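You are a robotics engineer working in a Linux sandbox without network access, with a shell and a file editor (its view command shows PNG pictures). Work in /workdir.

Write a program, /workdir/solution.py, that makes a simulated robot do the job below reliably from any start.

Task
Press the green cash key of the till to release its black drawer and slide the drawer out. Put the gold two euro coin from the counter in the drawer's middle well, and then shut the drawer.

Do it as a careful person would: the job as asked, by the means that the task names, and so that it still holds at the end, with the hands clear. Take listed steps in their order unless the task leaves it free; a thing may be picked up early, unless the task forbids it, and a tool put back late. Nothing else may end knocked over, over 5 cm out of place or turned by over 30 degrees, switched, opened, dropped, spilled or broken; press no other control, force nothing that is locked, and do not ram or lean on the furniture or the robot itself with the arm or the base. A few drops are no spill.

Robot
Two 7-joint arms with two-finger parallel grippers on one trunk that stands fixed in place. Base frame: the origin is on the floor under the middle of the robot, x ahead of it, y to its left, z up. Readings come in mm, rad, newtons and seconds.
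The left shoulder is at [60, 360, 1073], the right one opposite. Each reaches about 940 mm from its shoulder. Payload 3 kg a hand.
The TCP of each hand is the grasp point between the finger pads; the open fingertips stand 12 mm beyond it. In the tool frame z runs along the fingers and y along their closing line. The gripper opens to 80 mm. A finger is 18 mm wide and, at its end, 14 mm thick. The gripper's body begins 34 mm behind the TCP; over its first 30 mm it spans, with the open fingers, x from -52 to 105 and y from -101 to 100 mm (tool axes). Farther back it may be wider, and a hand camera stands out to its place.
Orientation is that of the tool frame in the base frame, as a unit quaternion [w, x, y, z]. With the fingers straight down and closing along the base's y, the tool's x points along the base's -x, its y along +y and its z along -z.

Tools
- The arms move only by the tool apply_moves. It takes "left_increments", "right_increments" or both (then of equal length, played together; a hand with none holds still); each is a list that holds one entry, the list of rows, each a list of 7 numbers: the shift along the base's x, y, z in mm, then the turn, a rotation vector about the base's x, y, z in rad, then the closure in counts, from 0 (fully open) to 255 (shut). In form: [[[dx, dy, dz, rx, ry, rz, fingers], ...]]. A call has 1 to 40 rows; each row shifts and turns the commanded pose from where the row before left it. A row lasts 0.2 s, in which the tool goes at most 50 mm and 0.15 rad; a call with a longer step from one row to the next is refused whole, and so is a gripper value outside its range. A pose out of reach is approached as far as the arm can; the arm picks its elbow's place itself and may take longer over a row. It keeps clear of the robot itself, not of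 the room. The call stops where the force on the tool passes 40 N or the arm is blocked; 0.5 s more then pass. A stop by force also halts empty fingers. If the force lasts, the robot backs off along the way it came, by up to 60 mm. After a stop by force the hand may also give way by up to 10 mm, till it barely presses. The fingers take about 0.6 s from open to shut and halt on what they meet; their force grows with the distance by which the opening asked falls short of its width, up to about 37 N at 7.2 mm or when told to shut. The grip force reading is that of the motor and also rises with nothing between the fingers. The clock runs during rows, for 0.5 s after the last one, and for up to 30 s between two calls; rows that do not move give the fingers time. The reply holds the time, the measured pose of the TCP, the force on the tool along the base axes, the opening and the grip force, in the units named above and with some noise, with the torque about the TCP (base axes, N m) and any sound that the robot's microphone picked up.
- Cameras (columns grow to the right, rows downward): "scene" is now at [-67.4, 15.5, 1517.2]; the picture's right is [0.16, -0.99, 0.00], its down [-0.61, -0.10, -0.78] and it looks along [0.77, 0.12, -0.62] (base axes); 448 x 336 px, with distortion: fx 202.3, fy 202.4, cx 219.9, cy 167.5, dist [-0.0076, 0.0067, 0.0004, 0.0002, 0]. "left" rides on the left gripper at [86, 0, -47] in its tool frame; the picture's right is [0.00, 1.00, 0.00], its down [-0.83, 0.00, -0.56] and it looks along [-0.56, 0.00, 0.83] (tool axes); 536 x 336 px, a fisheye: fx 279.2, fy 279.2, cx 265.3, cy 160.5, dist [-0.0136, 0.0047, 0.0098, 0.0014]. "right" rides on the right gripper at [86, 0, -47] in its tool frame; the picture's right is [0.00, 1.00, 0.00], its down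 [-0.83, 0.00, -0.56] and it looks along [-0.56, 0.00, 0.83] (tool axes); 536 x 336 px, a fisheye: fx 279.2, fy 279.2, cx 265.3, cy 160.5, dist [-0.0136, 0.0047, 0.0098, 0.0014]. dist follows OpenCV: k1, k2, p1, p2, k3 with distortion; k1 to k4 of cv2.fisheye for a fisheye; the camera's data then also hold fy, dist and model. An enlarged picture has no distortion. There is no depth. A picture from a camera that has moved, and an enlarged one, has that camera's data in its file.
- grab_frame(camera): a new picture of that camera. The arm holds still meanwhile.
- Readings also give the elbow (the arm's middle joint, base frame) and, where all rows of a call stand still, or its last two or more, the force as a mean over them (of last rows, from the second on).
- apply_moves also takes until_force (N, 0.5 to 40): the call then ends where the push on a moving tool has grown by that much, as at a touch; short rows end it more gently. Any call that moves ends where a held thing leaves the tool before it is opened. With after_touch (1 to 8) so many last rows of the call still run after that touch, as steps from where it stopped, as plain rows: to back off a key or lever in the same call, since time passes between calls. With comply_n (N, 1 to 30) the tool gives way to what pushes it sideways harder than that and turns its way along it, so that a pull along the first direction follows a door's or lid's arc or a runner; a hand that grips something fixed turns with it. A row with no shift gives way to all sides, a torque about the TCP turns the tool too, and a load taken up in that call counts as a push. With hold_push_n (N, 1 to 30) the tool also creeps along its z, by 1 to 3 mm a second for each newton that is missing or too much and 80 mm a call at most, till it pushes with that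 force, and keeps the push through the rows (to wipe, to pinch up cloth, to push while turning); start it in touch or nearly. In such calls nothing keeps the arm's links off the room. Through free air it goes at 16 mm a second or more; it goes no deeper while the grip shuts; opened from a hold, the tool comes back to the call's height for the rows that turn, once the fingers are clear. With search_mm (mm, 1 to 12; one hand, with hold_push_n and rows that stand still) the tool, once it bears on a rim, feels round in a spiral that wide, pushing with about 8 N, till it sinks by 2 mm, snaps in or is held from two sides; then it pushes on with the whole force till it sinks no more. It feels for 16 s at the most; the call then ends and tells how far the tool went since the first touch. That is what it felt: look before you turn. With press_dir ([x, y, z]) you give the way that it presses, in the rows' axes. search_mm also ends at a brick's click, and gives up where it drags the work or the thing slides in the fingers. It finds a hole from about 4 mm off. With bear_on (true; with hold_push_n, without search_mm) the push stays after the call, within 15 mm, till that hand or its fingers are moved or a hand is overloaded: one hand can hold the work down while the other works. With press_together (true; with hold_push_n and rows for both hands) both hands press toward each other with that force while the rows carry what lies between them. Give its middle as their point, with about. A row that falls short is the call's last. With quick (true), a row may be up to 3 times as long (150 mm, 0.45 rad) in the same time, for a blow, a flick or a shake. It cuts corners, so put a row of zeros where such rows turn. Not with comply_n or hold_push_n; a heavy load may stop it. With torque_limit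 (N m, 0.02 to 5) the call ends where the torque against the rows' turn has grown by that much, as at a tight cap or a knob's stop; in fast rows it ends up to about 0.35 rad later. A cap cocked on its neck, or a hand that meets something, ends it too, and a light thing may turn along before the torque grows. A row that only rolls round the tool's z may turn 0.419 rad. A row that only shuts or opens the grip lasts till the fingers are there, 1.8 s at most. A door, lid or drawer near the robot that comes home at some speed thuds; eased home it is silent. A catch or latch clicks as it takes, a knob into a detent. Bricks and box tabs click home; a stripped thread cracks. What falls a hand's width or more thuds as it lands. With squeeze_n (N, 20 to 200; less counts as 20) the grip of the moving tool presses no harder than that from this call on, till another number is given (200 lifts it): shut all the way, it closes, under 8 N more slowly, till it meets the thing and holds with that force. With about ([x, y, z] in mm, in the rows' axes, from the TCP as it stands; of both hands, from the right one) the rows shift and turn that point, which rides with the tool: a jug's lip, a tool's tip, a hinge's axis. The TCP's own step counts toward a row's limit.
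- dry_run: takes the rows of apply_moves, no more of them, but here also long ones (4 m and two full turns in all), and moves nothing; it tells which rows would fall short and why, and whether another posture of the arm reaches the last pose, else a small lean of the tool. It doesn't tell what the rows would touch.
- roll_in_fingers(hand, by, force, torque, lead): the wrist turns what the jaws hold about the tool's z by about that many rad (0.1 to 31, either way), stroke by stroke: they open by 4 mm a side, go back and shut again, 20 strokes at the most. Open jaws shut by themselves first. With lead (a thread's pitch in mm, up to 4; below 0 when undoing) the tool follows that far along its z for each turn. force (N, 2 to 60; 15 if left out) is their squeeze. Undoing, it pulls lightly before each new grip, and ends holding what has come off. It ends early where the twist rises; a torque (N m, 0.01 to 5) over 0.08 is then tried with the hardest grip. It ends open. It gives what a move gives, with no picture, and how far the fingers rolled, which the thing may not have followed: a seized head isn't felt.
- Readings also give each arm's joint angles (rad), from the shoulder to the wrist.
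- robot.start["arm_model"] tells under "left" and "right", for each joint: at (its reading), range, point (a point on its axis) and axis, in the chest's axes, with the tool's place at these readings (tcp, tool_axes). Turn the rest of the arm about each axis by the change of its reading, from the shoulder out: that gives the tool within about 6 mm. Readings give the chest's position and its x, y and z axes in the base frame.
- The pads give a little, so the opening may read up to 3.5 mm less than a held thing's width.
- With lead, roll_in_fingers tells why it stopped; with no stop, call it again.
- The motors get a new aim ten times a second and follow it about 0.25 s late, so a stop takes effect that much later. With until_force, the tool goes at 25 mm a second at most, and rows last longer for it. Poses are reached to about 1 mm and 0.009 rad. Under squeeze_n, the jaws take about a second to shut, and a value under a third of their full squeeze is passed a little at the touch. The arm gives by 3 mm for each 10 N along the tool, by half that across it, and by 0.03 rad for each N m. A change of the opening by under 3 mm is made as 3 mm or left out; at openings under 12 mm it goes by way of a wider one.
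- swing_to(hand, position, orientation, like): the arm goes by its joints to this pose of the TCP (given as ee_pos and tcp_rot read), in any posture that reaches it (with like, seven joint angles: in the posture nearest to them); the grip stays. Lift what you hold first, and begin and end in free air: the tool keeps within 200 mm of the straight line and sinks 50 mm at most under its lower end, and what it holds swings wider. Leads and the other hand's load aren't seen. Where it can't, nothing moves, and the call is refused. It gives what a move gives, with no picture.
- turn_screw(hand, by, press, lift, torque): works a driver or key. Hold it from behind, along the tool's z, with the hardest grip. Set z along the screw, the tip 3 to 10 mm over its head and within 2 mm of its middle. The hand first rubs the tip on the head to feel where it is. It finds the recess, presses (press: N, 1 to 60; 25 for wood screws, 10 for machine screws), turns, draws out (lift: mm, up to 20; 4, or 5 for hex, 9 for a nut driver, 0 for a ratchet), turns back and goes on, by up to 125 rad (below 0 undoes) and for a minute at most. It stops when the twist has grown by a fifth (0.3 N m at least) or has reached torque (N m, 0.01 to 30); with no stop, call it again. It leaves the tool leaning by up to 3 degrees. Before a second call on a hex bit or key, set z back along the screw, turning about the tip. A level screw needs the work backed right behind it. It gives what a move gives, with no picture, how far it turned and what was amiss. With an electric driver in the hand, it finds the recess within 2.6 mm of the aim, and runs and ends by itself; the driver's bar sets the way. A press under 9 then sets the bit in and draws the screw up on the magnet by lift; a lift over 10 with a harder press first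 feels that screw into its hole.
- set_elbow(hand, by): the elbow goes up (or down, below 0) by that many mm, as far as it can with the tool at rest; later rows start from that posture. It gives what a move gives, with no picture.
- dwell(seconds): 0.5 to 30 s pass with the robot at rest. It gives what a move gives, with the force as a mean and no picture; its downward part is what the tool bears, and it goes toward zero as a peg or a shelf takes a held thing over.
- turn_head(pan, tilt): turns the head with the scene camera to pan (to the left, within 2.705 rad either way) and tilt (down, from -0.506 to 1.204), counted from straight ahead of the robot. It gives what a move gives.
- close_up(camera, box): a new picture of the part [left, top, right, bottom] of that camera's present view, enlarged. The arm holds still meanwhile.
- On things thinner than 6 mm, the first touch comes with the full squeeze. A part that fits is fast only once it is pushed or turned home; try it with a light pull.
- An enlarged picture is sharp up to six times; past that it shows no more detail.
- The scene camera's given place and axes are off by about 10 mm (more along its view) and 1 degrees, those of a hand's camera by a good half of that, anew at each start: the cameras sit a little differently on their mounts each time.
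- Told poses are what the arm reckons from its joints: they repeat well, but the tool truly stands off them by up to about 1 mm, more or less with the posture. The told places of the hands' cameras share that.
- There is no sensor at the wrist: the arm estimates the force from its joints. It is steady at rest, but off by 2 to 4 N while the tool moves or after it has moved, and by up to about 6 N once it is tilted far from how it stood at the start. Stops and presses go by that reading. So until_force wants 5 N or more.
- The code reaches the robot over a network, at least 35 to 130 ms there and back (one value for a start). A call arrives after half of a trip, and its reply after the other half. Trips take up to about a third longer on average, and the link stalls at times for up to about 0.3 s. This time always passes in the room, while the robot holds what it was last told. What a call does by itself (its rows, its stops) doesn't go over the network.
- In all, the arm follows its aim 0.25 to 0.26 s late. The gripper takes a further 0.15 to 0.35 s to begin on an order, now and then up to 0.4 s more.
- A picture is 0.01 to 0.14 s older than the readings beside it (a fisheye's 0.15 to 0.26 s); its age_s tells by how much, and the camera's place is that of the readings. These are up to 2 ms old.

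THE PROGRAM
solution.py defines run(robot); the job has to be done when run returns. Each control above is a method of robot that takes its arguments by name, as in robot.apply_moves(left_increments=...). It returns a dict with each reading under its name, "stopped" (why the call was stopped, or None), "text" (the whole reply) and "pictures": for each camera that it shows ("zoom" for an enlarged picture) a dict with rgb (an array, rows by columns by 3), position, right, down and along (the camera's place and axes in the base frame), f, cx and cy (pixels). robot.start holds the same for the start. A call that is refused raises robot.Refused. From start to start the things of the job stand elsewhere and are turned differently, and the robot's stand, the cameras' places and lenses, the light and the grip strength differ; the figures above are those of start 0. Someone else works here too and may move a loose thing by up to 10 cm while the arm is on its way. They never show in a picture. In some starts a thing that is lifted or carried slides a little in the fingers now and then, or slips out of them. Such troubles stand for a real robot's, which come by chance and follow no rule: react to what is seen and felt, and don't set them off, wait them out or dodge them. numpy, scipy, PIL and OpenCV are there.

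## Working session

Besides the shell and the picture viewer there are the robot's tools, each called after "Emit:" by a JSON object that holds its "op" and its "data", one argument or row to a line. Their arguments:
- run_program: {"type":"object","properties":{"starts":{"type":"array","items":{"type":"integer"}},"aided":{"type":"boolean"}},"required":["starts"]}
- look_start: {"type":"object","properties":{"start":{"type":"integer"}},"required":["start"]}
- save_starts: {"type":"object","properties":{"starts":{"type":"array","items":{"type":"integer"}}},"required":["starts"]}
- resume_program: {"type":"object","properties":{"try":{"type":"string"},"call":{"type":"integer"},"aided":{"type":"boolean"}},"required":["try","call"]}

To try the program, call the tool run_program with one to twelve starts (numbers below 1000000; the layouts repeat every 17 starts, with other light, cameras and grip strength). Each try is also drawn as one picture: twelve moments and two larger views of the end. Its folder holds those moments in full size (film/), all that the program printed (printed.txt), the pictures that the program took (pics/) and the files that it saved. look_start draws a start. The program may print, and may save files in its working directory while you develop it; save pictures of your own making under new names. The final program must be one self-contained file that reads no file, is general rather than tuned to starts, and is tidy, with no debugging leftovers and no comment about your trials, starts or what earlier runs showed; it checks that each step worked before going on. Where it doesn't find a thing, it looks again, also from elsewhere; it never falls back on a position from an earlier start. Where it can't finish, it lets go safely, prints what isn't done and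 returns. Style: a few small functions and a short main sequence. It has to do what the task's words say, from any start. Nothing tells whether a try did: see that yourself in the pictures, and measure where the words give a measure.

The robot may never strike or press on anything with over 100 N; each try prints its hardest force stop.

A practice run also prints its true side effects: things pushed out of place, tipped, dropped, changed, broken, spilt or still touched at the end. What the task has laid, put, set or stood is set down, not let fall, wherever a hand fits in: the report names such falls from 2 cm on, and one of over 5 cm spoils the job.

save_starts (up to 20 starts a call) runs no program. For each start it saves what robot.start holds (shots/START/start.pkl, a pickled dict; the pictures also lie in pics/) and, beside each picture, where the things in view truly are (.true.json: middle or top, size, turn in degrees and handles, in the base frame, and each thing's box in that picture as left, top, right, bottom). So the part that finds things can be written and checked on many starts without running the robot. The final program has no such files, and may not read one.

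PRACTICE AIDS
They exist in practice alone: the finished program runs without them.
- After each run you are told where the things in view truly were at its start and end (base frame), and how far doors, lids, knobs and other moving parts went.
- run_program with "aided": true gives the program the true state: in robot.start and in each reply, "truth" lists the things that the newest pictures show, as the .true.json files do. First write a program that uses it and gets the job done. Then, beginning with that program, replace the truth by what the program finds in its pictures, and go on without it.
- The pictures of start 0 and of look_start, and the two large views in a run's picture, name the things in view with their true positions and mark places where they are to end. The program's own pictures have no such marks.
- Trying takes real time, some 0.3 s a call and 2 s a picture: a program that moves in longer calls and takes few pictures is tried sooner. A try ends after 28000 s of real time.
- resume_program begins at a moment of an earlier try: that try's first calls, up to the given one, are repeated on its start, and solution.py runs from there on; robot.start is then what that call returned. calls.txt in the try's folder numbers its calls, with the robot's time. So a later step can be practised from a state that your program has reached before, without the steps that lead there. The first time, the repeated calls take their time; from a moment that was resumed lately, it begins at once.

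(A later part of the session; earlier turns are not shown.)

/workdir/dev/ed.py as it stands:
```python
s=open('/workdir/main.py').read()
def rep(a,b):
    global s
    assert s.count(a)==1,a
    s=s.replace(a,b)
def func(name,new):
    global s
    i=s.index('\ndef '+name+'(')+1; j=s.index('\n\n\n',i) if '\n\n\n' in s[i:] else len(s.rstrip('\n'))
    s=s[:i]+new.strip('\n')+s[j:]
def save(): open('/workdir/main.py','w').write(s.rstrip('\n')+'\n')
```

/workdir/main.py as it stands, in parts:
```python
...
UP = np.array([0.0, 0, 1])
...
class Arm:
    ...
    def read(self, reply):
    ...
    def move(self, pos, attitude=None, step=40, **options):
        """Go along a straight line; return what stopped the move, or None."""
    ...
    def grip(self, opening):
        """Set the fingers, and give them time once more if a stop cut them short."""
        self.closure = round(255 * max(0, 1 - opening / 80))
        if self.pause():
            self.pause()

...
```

```bash
cd /workdir && sed -n 340,720p main.py
```

```text
                return till
    raise Trouble("the till could not be measured")


def choose_arm(arms, till):
    """The arm on the cash key's side if it reaches, and its measure of the till; the other makes room."""
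    left, right = arms
    for arm, idle in ((right, left), (left, right)):
        if arm.overreach(till) < 60:
            idle.move(SHOULDERS[idle.side] + [400, idle.sign * 60, 260], [0, 0, 0])
            till = survey(arm, till)
            if arm.overreach(till) < 0:
                return arm, till
    raise Trouble("the till is out of reach")


def feel_counter(arm, till):
    """Correct the till's height by touching the counter in front of it."""
    attitude = [till.yaw, 0.7, np.pi]
    touch = till.at([-70, 0, 0]) - arm.rotation(attitude).apply([-FINGER_HALF, 0, TIP])
    arm.grip(0)
    arm.go(touch + 200 * UP, attitude)
    arm.go(touch + 14 * UP, step=30)
    if not arm.feel(touch - 12 * UP, 7) or abs(arm.pos[2] - touch[2]) > 8:
        raise Trouble("the counter is not where it was seen")
    till.pose[2] += arm.pos[2] - touch[2]
    arm.go(touch + 200 * UP)


def press_cash_key(arm, till):
    """Press the green key with the lowest edge of the shut fingertips till it clicks."""
    key = till.at([*KEYS[0, :2], KEY_TOP])
    attitude = [arm.bearing(key), np.interp(arm.distance(key), [880, 940], [0.8, 1.0]), np.pi]
    touch = key - arm.rotation(attitude).apply([-FINGER_HALF, 0, TIP])
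    above = touch + till.turn.apply([-20, 0, 60])
    arm.grip(0)
    arm.go(above, attitude)
    for force in (8, 16, 30):
        arm.go(touch + 12 * UP, step=20)
        arm.feel(touch - (8 + force / 2) * UP, force)
        if arm.clicked:
            return arm.go(above)
    raise Trouble("the cash key did not click")


def wedge_tab(arm, till):
    """Pinch the drawer's tab aslant, then twist and bear down a little to wedge it; tell if it is held."""
    def before_front(gap, lift=0):
        return till.at([-till.out - gap, 0, TAB_Z + 4 + lift])

    # The hand is levelled while turned outward, so that the wrist bends the way in which it has room.
    turned_out = arm.bearing(before_front(0)) + arm.sign * 0.85
    for heading, lift in ((turned_out, 130), (till.yaw, 70)):
        arm.go(before_front(55, lift), [heading, np.radians(66), np.radians(145)])
        arm.raise_elbow()
    arm.grip(60)
    arm.go(before_front(36), step=15)
    for opening in (46, 0):
        arm.feel(before_front(19), 6)
        arm.grip(opening)
    arm.play(3 * [[0, 0, -0.8, *till.turn.apply([arm.sign * 0.018, 0, 0])]])
    return arm.width > 25


def pull_tab(arm, till):
    """Draw the drawer by its tab, slowly over its catch and then on to part way."""
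    outward = np.r_[till.turn.apply([-1, 0, 0]), 0, 0, 0]
    if wedge_tab(arm, till) and not arm.play(10 * [2 * outward], until_force=35):
        arm.play(10 * [(TAB_PULL - till.out - 20) / 10 * outward])
    arm.grip(60)
    arm.go(arm.pos + till.turn.apply([-22, 0, 10]), step=15)
    arm.go(arm.pos + 100 * UP)


def hook_drawer(arm, till):
    """Reach behind the front of the part-open drawer and slide it out."""
    arm.grip(0)
    arm.go(till.at([32 - till.out, 0, FRONT_TOP + 50]), [till.yaw, 0.5, np.pi])
    arm.go(till.at([32 - till.out, 0, FRONT_TOP - 3]), step=15)
    arm.move(till.at([22 - FULL_PULL, 0, FRONT_TOP - 3]), step=8)
    arm.go(arm.pos + till.turn.apply([15, 0, 55]), step=20)


def push_drawer(arm, till, out):
    """Push the drawer's front, beside the tab, in to out; for 0, ease it home till its latch clicks."""
    attitude = [till.yaw, 0.6, np.pi]
    edge = arm.rotation(attitude).apply([FINGER_HALF, 0, TIP])

    def on_front(distance):
        return till.at([-distance, arm.sign * 78, 65]) - edge

    arm.grip(0)
    arm.go(on_front(till.out + 25) + 105 * UP, attitude)
    arm.go(on_front(till.out + 25), step=25)
    arm.move(on_front(max(out, 25)), step=9)
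    for force in (10, 18, 26):
        if out == 0 and not arm.clicked:
            arm.move(on_front(-12), step=1, until_force=force)
    arm.go(arm.pos + till.turn.apply([-35, 0, 0]), step=20)
    arm.go(arm.pos + 105 * UP)
    measure_drawer(arm, till, out)


def measure_drawer(arm, till, expected):
    """Look straight down on the drawer's front and note how far it stands out."""
    for aside, next_guess in zip((20, -20, 40, -40, 0, -60), 2 * [0, TAB_PULL, FULL_PULL]):
        arm.move(till.at([-30 - expected, arm.sign * aside, 215]), [till.yaw, 0.55, np.pi])
        out = drawer_out(arm.look(), till)
        if out is not None and abs(out - expected) < 25:
            till.out = out if out > 5 else 0.0
            return
        expected = next_guess if out is None else np.clip(out, 0, FULL_PULL)
    raise Trouble("the drawer's front is not in sight")


def open_drawer(arm, till):
    """Release the drawer if it is shut, and slide it all the way out."""
    for _ in range(8):
        if till.wide_open:
            return
        if till.out == 0:
            press_cash_key(arm, till)
        if till.out < TAB_PULL - 15:
            pull_tab(arm, till)
            measure_drawer(arm, till, TAB_PULL)
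        else:
            hook_drawer(arm, till)
            measure_drawer(arm, till, FULL_PULL)
    raise Trouble("the drawer does not come out")


def shut_drawer(arm, till):
    for _ in range(3):
        push_drawer(arm, till, 0)
        if till.out == 0:
            return
    raise Trouble("the drawer does not stay shut")


# ---------------------------------------------------------------- the coin

def coin_in_well(arm, till):
    well = till.at(WELL - [till.out, 0, 0])
    for height, tilt in ((160, 0.3), (190, 0.55)):
        arm.go(well + height * UP, [till.yaw, tilt, np.pi])
        if find_coin(arm.look(), well, WELL_HALF) is not None:
            return True
    return False


def look_at_counter(arm, till, x, y):
    arm.move(till.at([x - 30, y, 220]), [till.yaw, 0.45, np.pi])
    return arm.look()


def search_counter(arm, till, shift):
    """The coin's place on the counter and the picture that shows it, or None twice."""
    def gold_or_glaring(rgb, places):
        shiny = coloured(rgb, 45, 25, 0.2) | (rgb[..., 1] > 0.8)
        return (ndimage.uniform_filter(shiny.astype(float), 17) > 0.6) & ~till.covers(places)

    for x, y in COUNTER_VIEWS:
        pic = look_at_counter(arm, till, x, y + shift)
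        coin = find_coin(pic, till.at([x, y, 0]), 200, gold_or_glaring)
        if coin is not None:
            return coin, pic
    return None, None


def bare_spot(arm, till):
    """The most open spot of the counter well before the drawer's way."""
    x = -FULL_PULL - 170
    rgb, seen, places = plan_view(look_at_counter(arm, till, x, 0), till.at([x, 0, 0]), 70, till.yaw)
    room = ndimage.distance_transform_edt(np.pad(wooden(rgb) & seen, 1))[1:-1, 1:-1]
    return places[np.unravel_index(room.argmax(), room.shape)]


def free_attitude(arm, till, coin, pic, best_roll):
    """An upright attitude with the hand clear of the drawer and bare counter under the fingers."""
    rgb, _, places = plan_view(pic, coin, 60)
    clutter = (places - coin)[~wooden(rgb)]
    clutter = clutter[np.linalg.norm(clutter, axis=1) > COIN_RADIUS + 4]
    best, choice = np.inf, None
    for roll in np.radians(np.arange(-15, 226, 15)):
        rotation = arm.rotation([till.yaw, 0, roll])
        x, y, _ = (clutter @ rotation.as_matrix()).T
        under_fingers = (np.abs(x) < 16) & (np.abs(y) < 52)
        before_camera = (x > 0) & (x < 45) & (np.abs(y) < 15)
        cost = under_fingers.sum() + 0.2 * before_camera.sum() + 20 * abs(roll - best_roll)
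        if cost < best and not till.covers(coin + rotation.apply(HAND_OUTLINE), TAB_DEPTH + 4).any():
            best, choice = cost, [till.yaw, 0, roll]
    return choice


def coin_below(arm, coin, heights):
    """The coin's place as seen from the first of these heights above it that shows it."""
    for height in heights:
        if not arm.lower(coin + height * UP):
            raise Missed("something is in the way to the coin")
        seen = find_coin(arm.look(), coin, 14)
        if seen is not None:
            return seen
    raise Missed("the coin is no longer where it was seen")


def pick_coin(arm, coin, attitude):
    """Pinch the coin by its rim, with the fingertips pressed lightly on the counter, and lift it."""
    arm.grip(42)
    arm.go(coin + 190 * UP, attitude)
    coin = coin_below(arm, coin, (110, 150))
    coin = coin_below(arm, coin, (40, 110))
    if arm.lower(coin + (TIP + 8) * UP):
        arm.feel(coin + (TIP - 8) * UP, 6)
    if abs(arm.pos[2] - coin[2] - TIP) > 5:
        raise Missed("the fingers did not get down to the counter")
    arm.move(arm.pos - 1.2 * UP)
    for opening in (29, 0):
        arm.grip(opening)
    if abs(arm.width + 1.5 - 2 * COIN_RADIUS) > 2.5:
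        arm.grip(42)
        raise Missed("the fingers did not close on the coin")
    arm.has_coin = True
    arm.go(arm.pos + 38 * UP, step=8)


def carry_over_front(arm, till):
    """Carry the coin low to the drawer's middle line, then closely over its front."""
    first, *rest = (till.at([x - till.out, 0, z]) for x, z in ARC)
    x, _, z = np.minimum(till.local(arm.pos), till.local(first))
    arm.go(till.at([x, 0, z]), step=25)
    arm.go(first, [till.yaw, 0, np.pi], step=25)
    arm.follow(rest)


def lay_coin(arm, spot):
    """Go down till the fingertips, or a coin that has tilted in them, stand on spot; only then let go."""
    arm.go(spot + 50 * UP, step=20)
    arm.lower(spot + (TIP + 8) * UP)
    for force, gap in ((6, 4), (10, COIN_RADIUS + 2)):
        arm.feel(spot + (TIP - 8) * UP, force)
        if arm.pos[2] - spot[2] < TIP + gap:
            arm.has_coin = False
            return arm.grip(36)
    raise Trouble("the coin cannot be set down")


def make_room(arm, till):
    """Push the drawer part way in, or else home, to uncover the counter before it."""
    if till.wide_open:
        push_drawer(arm, till, TAB_PULL)
    elif till.out:
        shut_drawer(arm, till)


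def move_coin(arm, till, coin, attitude):
    """Lay the coin in the well or, while that is not laid open, out of the drawer's way."""
    spot = till.at(WELL + [6 - till.out, 0, 0]) if till.wide_open else bare_spot(arm, till)
    try:
        pick_coin(arm, coin, attitude)
        if till.wide_open:
            carry_over_front(arm, till)
        lay_coin(arm, spot)
        laid = True
    except Missed as miss:
        print(f"Looking again: {miss}.")
        laid = False
    arm.go(arm.pos + max(0, FRONT_TOP + 40 - till.local(arm.pos)[2]) * UP, step=20)
    return laid


def stow_coin(arm, till):
    """Bring the coin into the middle well, looking for it anew whenever it gets away."""
    for shift, roll in 4 * [(0, np.pi), (40, np.pi), (-40, np.pi / 2)]:
        coin, pic = search_counter(arm, till, shift)
        attitude = None if coin is None else free_attitude(arm, till, coin, pic, roll)
        if attitude is None:
            make_room(arm, till)
            continue
        if move_coin(arm, till, coin, attitude):
            open_drawer(arm, till)
        if till.wide_open and coin_in_well(arm, till):
            return
    raise Trouble("the coin was not found or could not be held")


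def withdraw(arm):
    """Set down a held coin, let go, and take the hand back and up."""
    if arm.has_coin:
        arm.has_coin = False
        arm.feel(arm.pos - 150 * UP, 6)
    if arm.closure == 255 and arm.width > 3:
        arm.grip(arm.width + 12)
    arm.move(arm.pos - arm.rot.apply([0, 0, 60]), step=20)
    arm.move(arm.pos + 80 * UP)


def run(robot):
    arms = [Arm(robot, side) for side in SHOULDERS]
    to_do = {"open the drawer": open_drawer, "put the coin in the middle well": stow_coin,
             "shut the drawer": shut_drawer}
    arm = None
    try:
        arm, till = choose_arm(arms, spot_till(robot))
        feel_counter(arm, till)
        for name, step in list(to_do.items()):
            step(arm, till)
            del to_do[name]
        print("Done: the coin lies in the middle well and the drawer is shut.")
    except (Trouble, robot.Refused) as trouble:
        print(f"Not done: {', '.join(to_do)} ({trouble}).")
    if arm:
        withdraw(arm)
```

```bash
cd /workdir && PYTHONPATH=dev python - <<'E'
from ed import *
rep("""    arm.move(arm.pos - 1.2 * UP)
    for opening in (29, 0):
        arm.grip(opening)
""","""    arm.grip(29)
    arm.move(arm.pos - 1.2 * UP)
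    arm.grip(0)
""")
save()
E
cp main.py dev/main_v10.py; cp main.py solution.py; awk 'length>110{print FILENAME": "FNR}' solution.py; python -m pyflakes solution.py 2>&1 | head; python -c "import ast;ast.parse(open('solution.py').read())"; diff dev/main_v9.py solution.py
```

```text
python3.13: No module named pyflakes
554a555
>     arm.grip(29)
556,557c557
<     for opening in (29, 0):
<         arm.grip(opening)
---
>     arm.grip(0)
```

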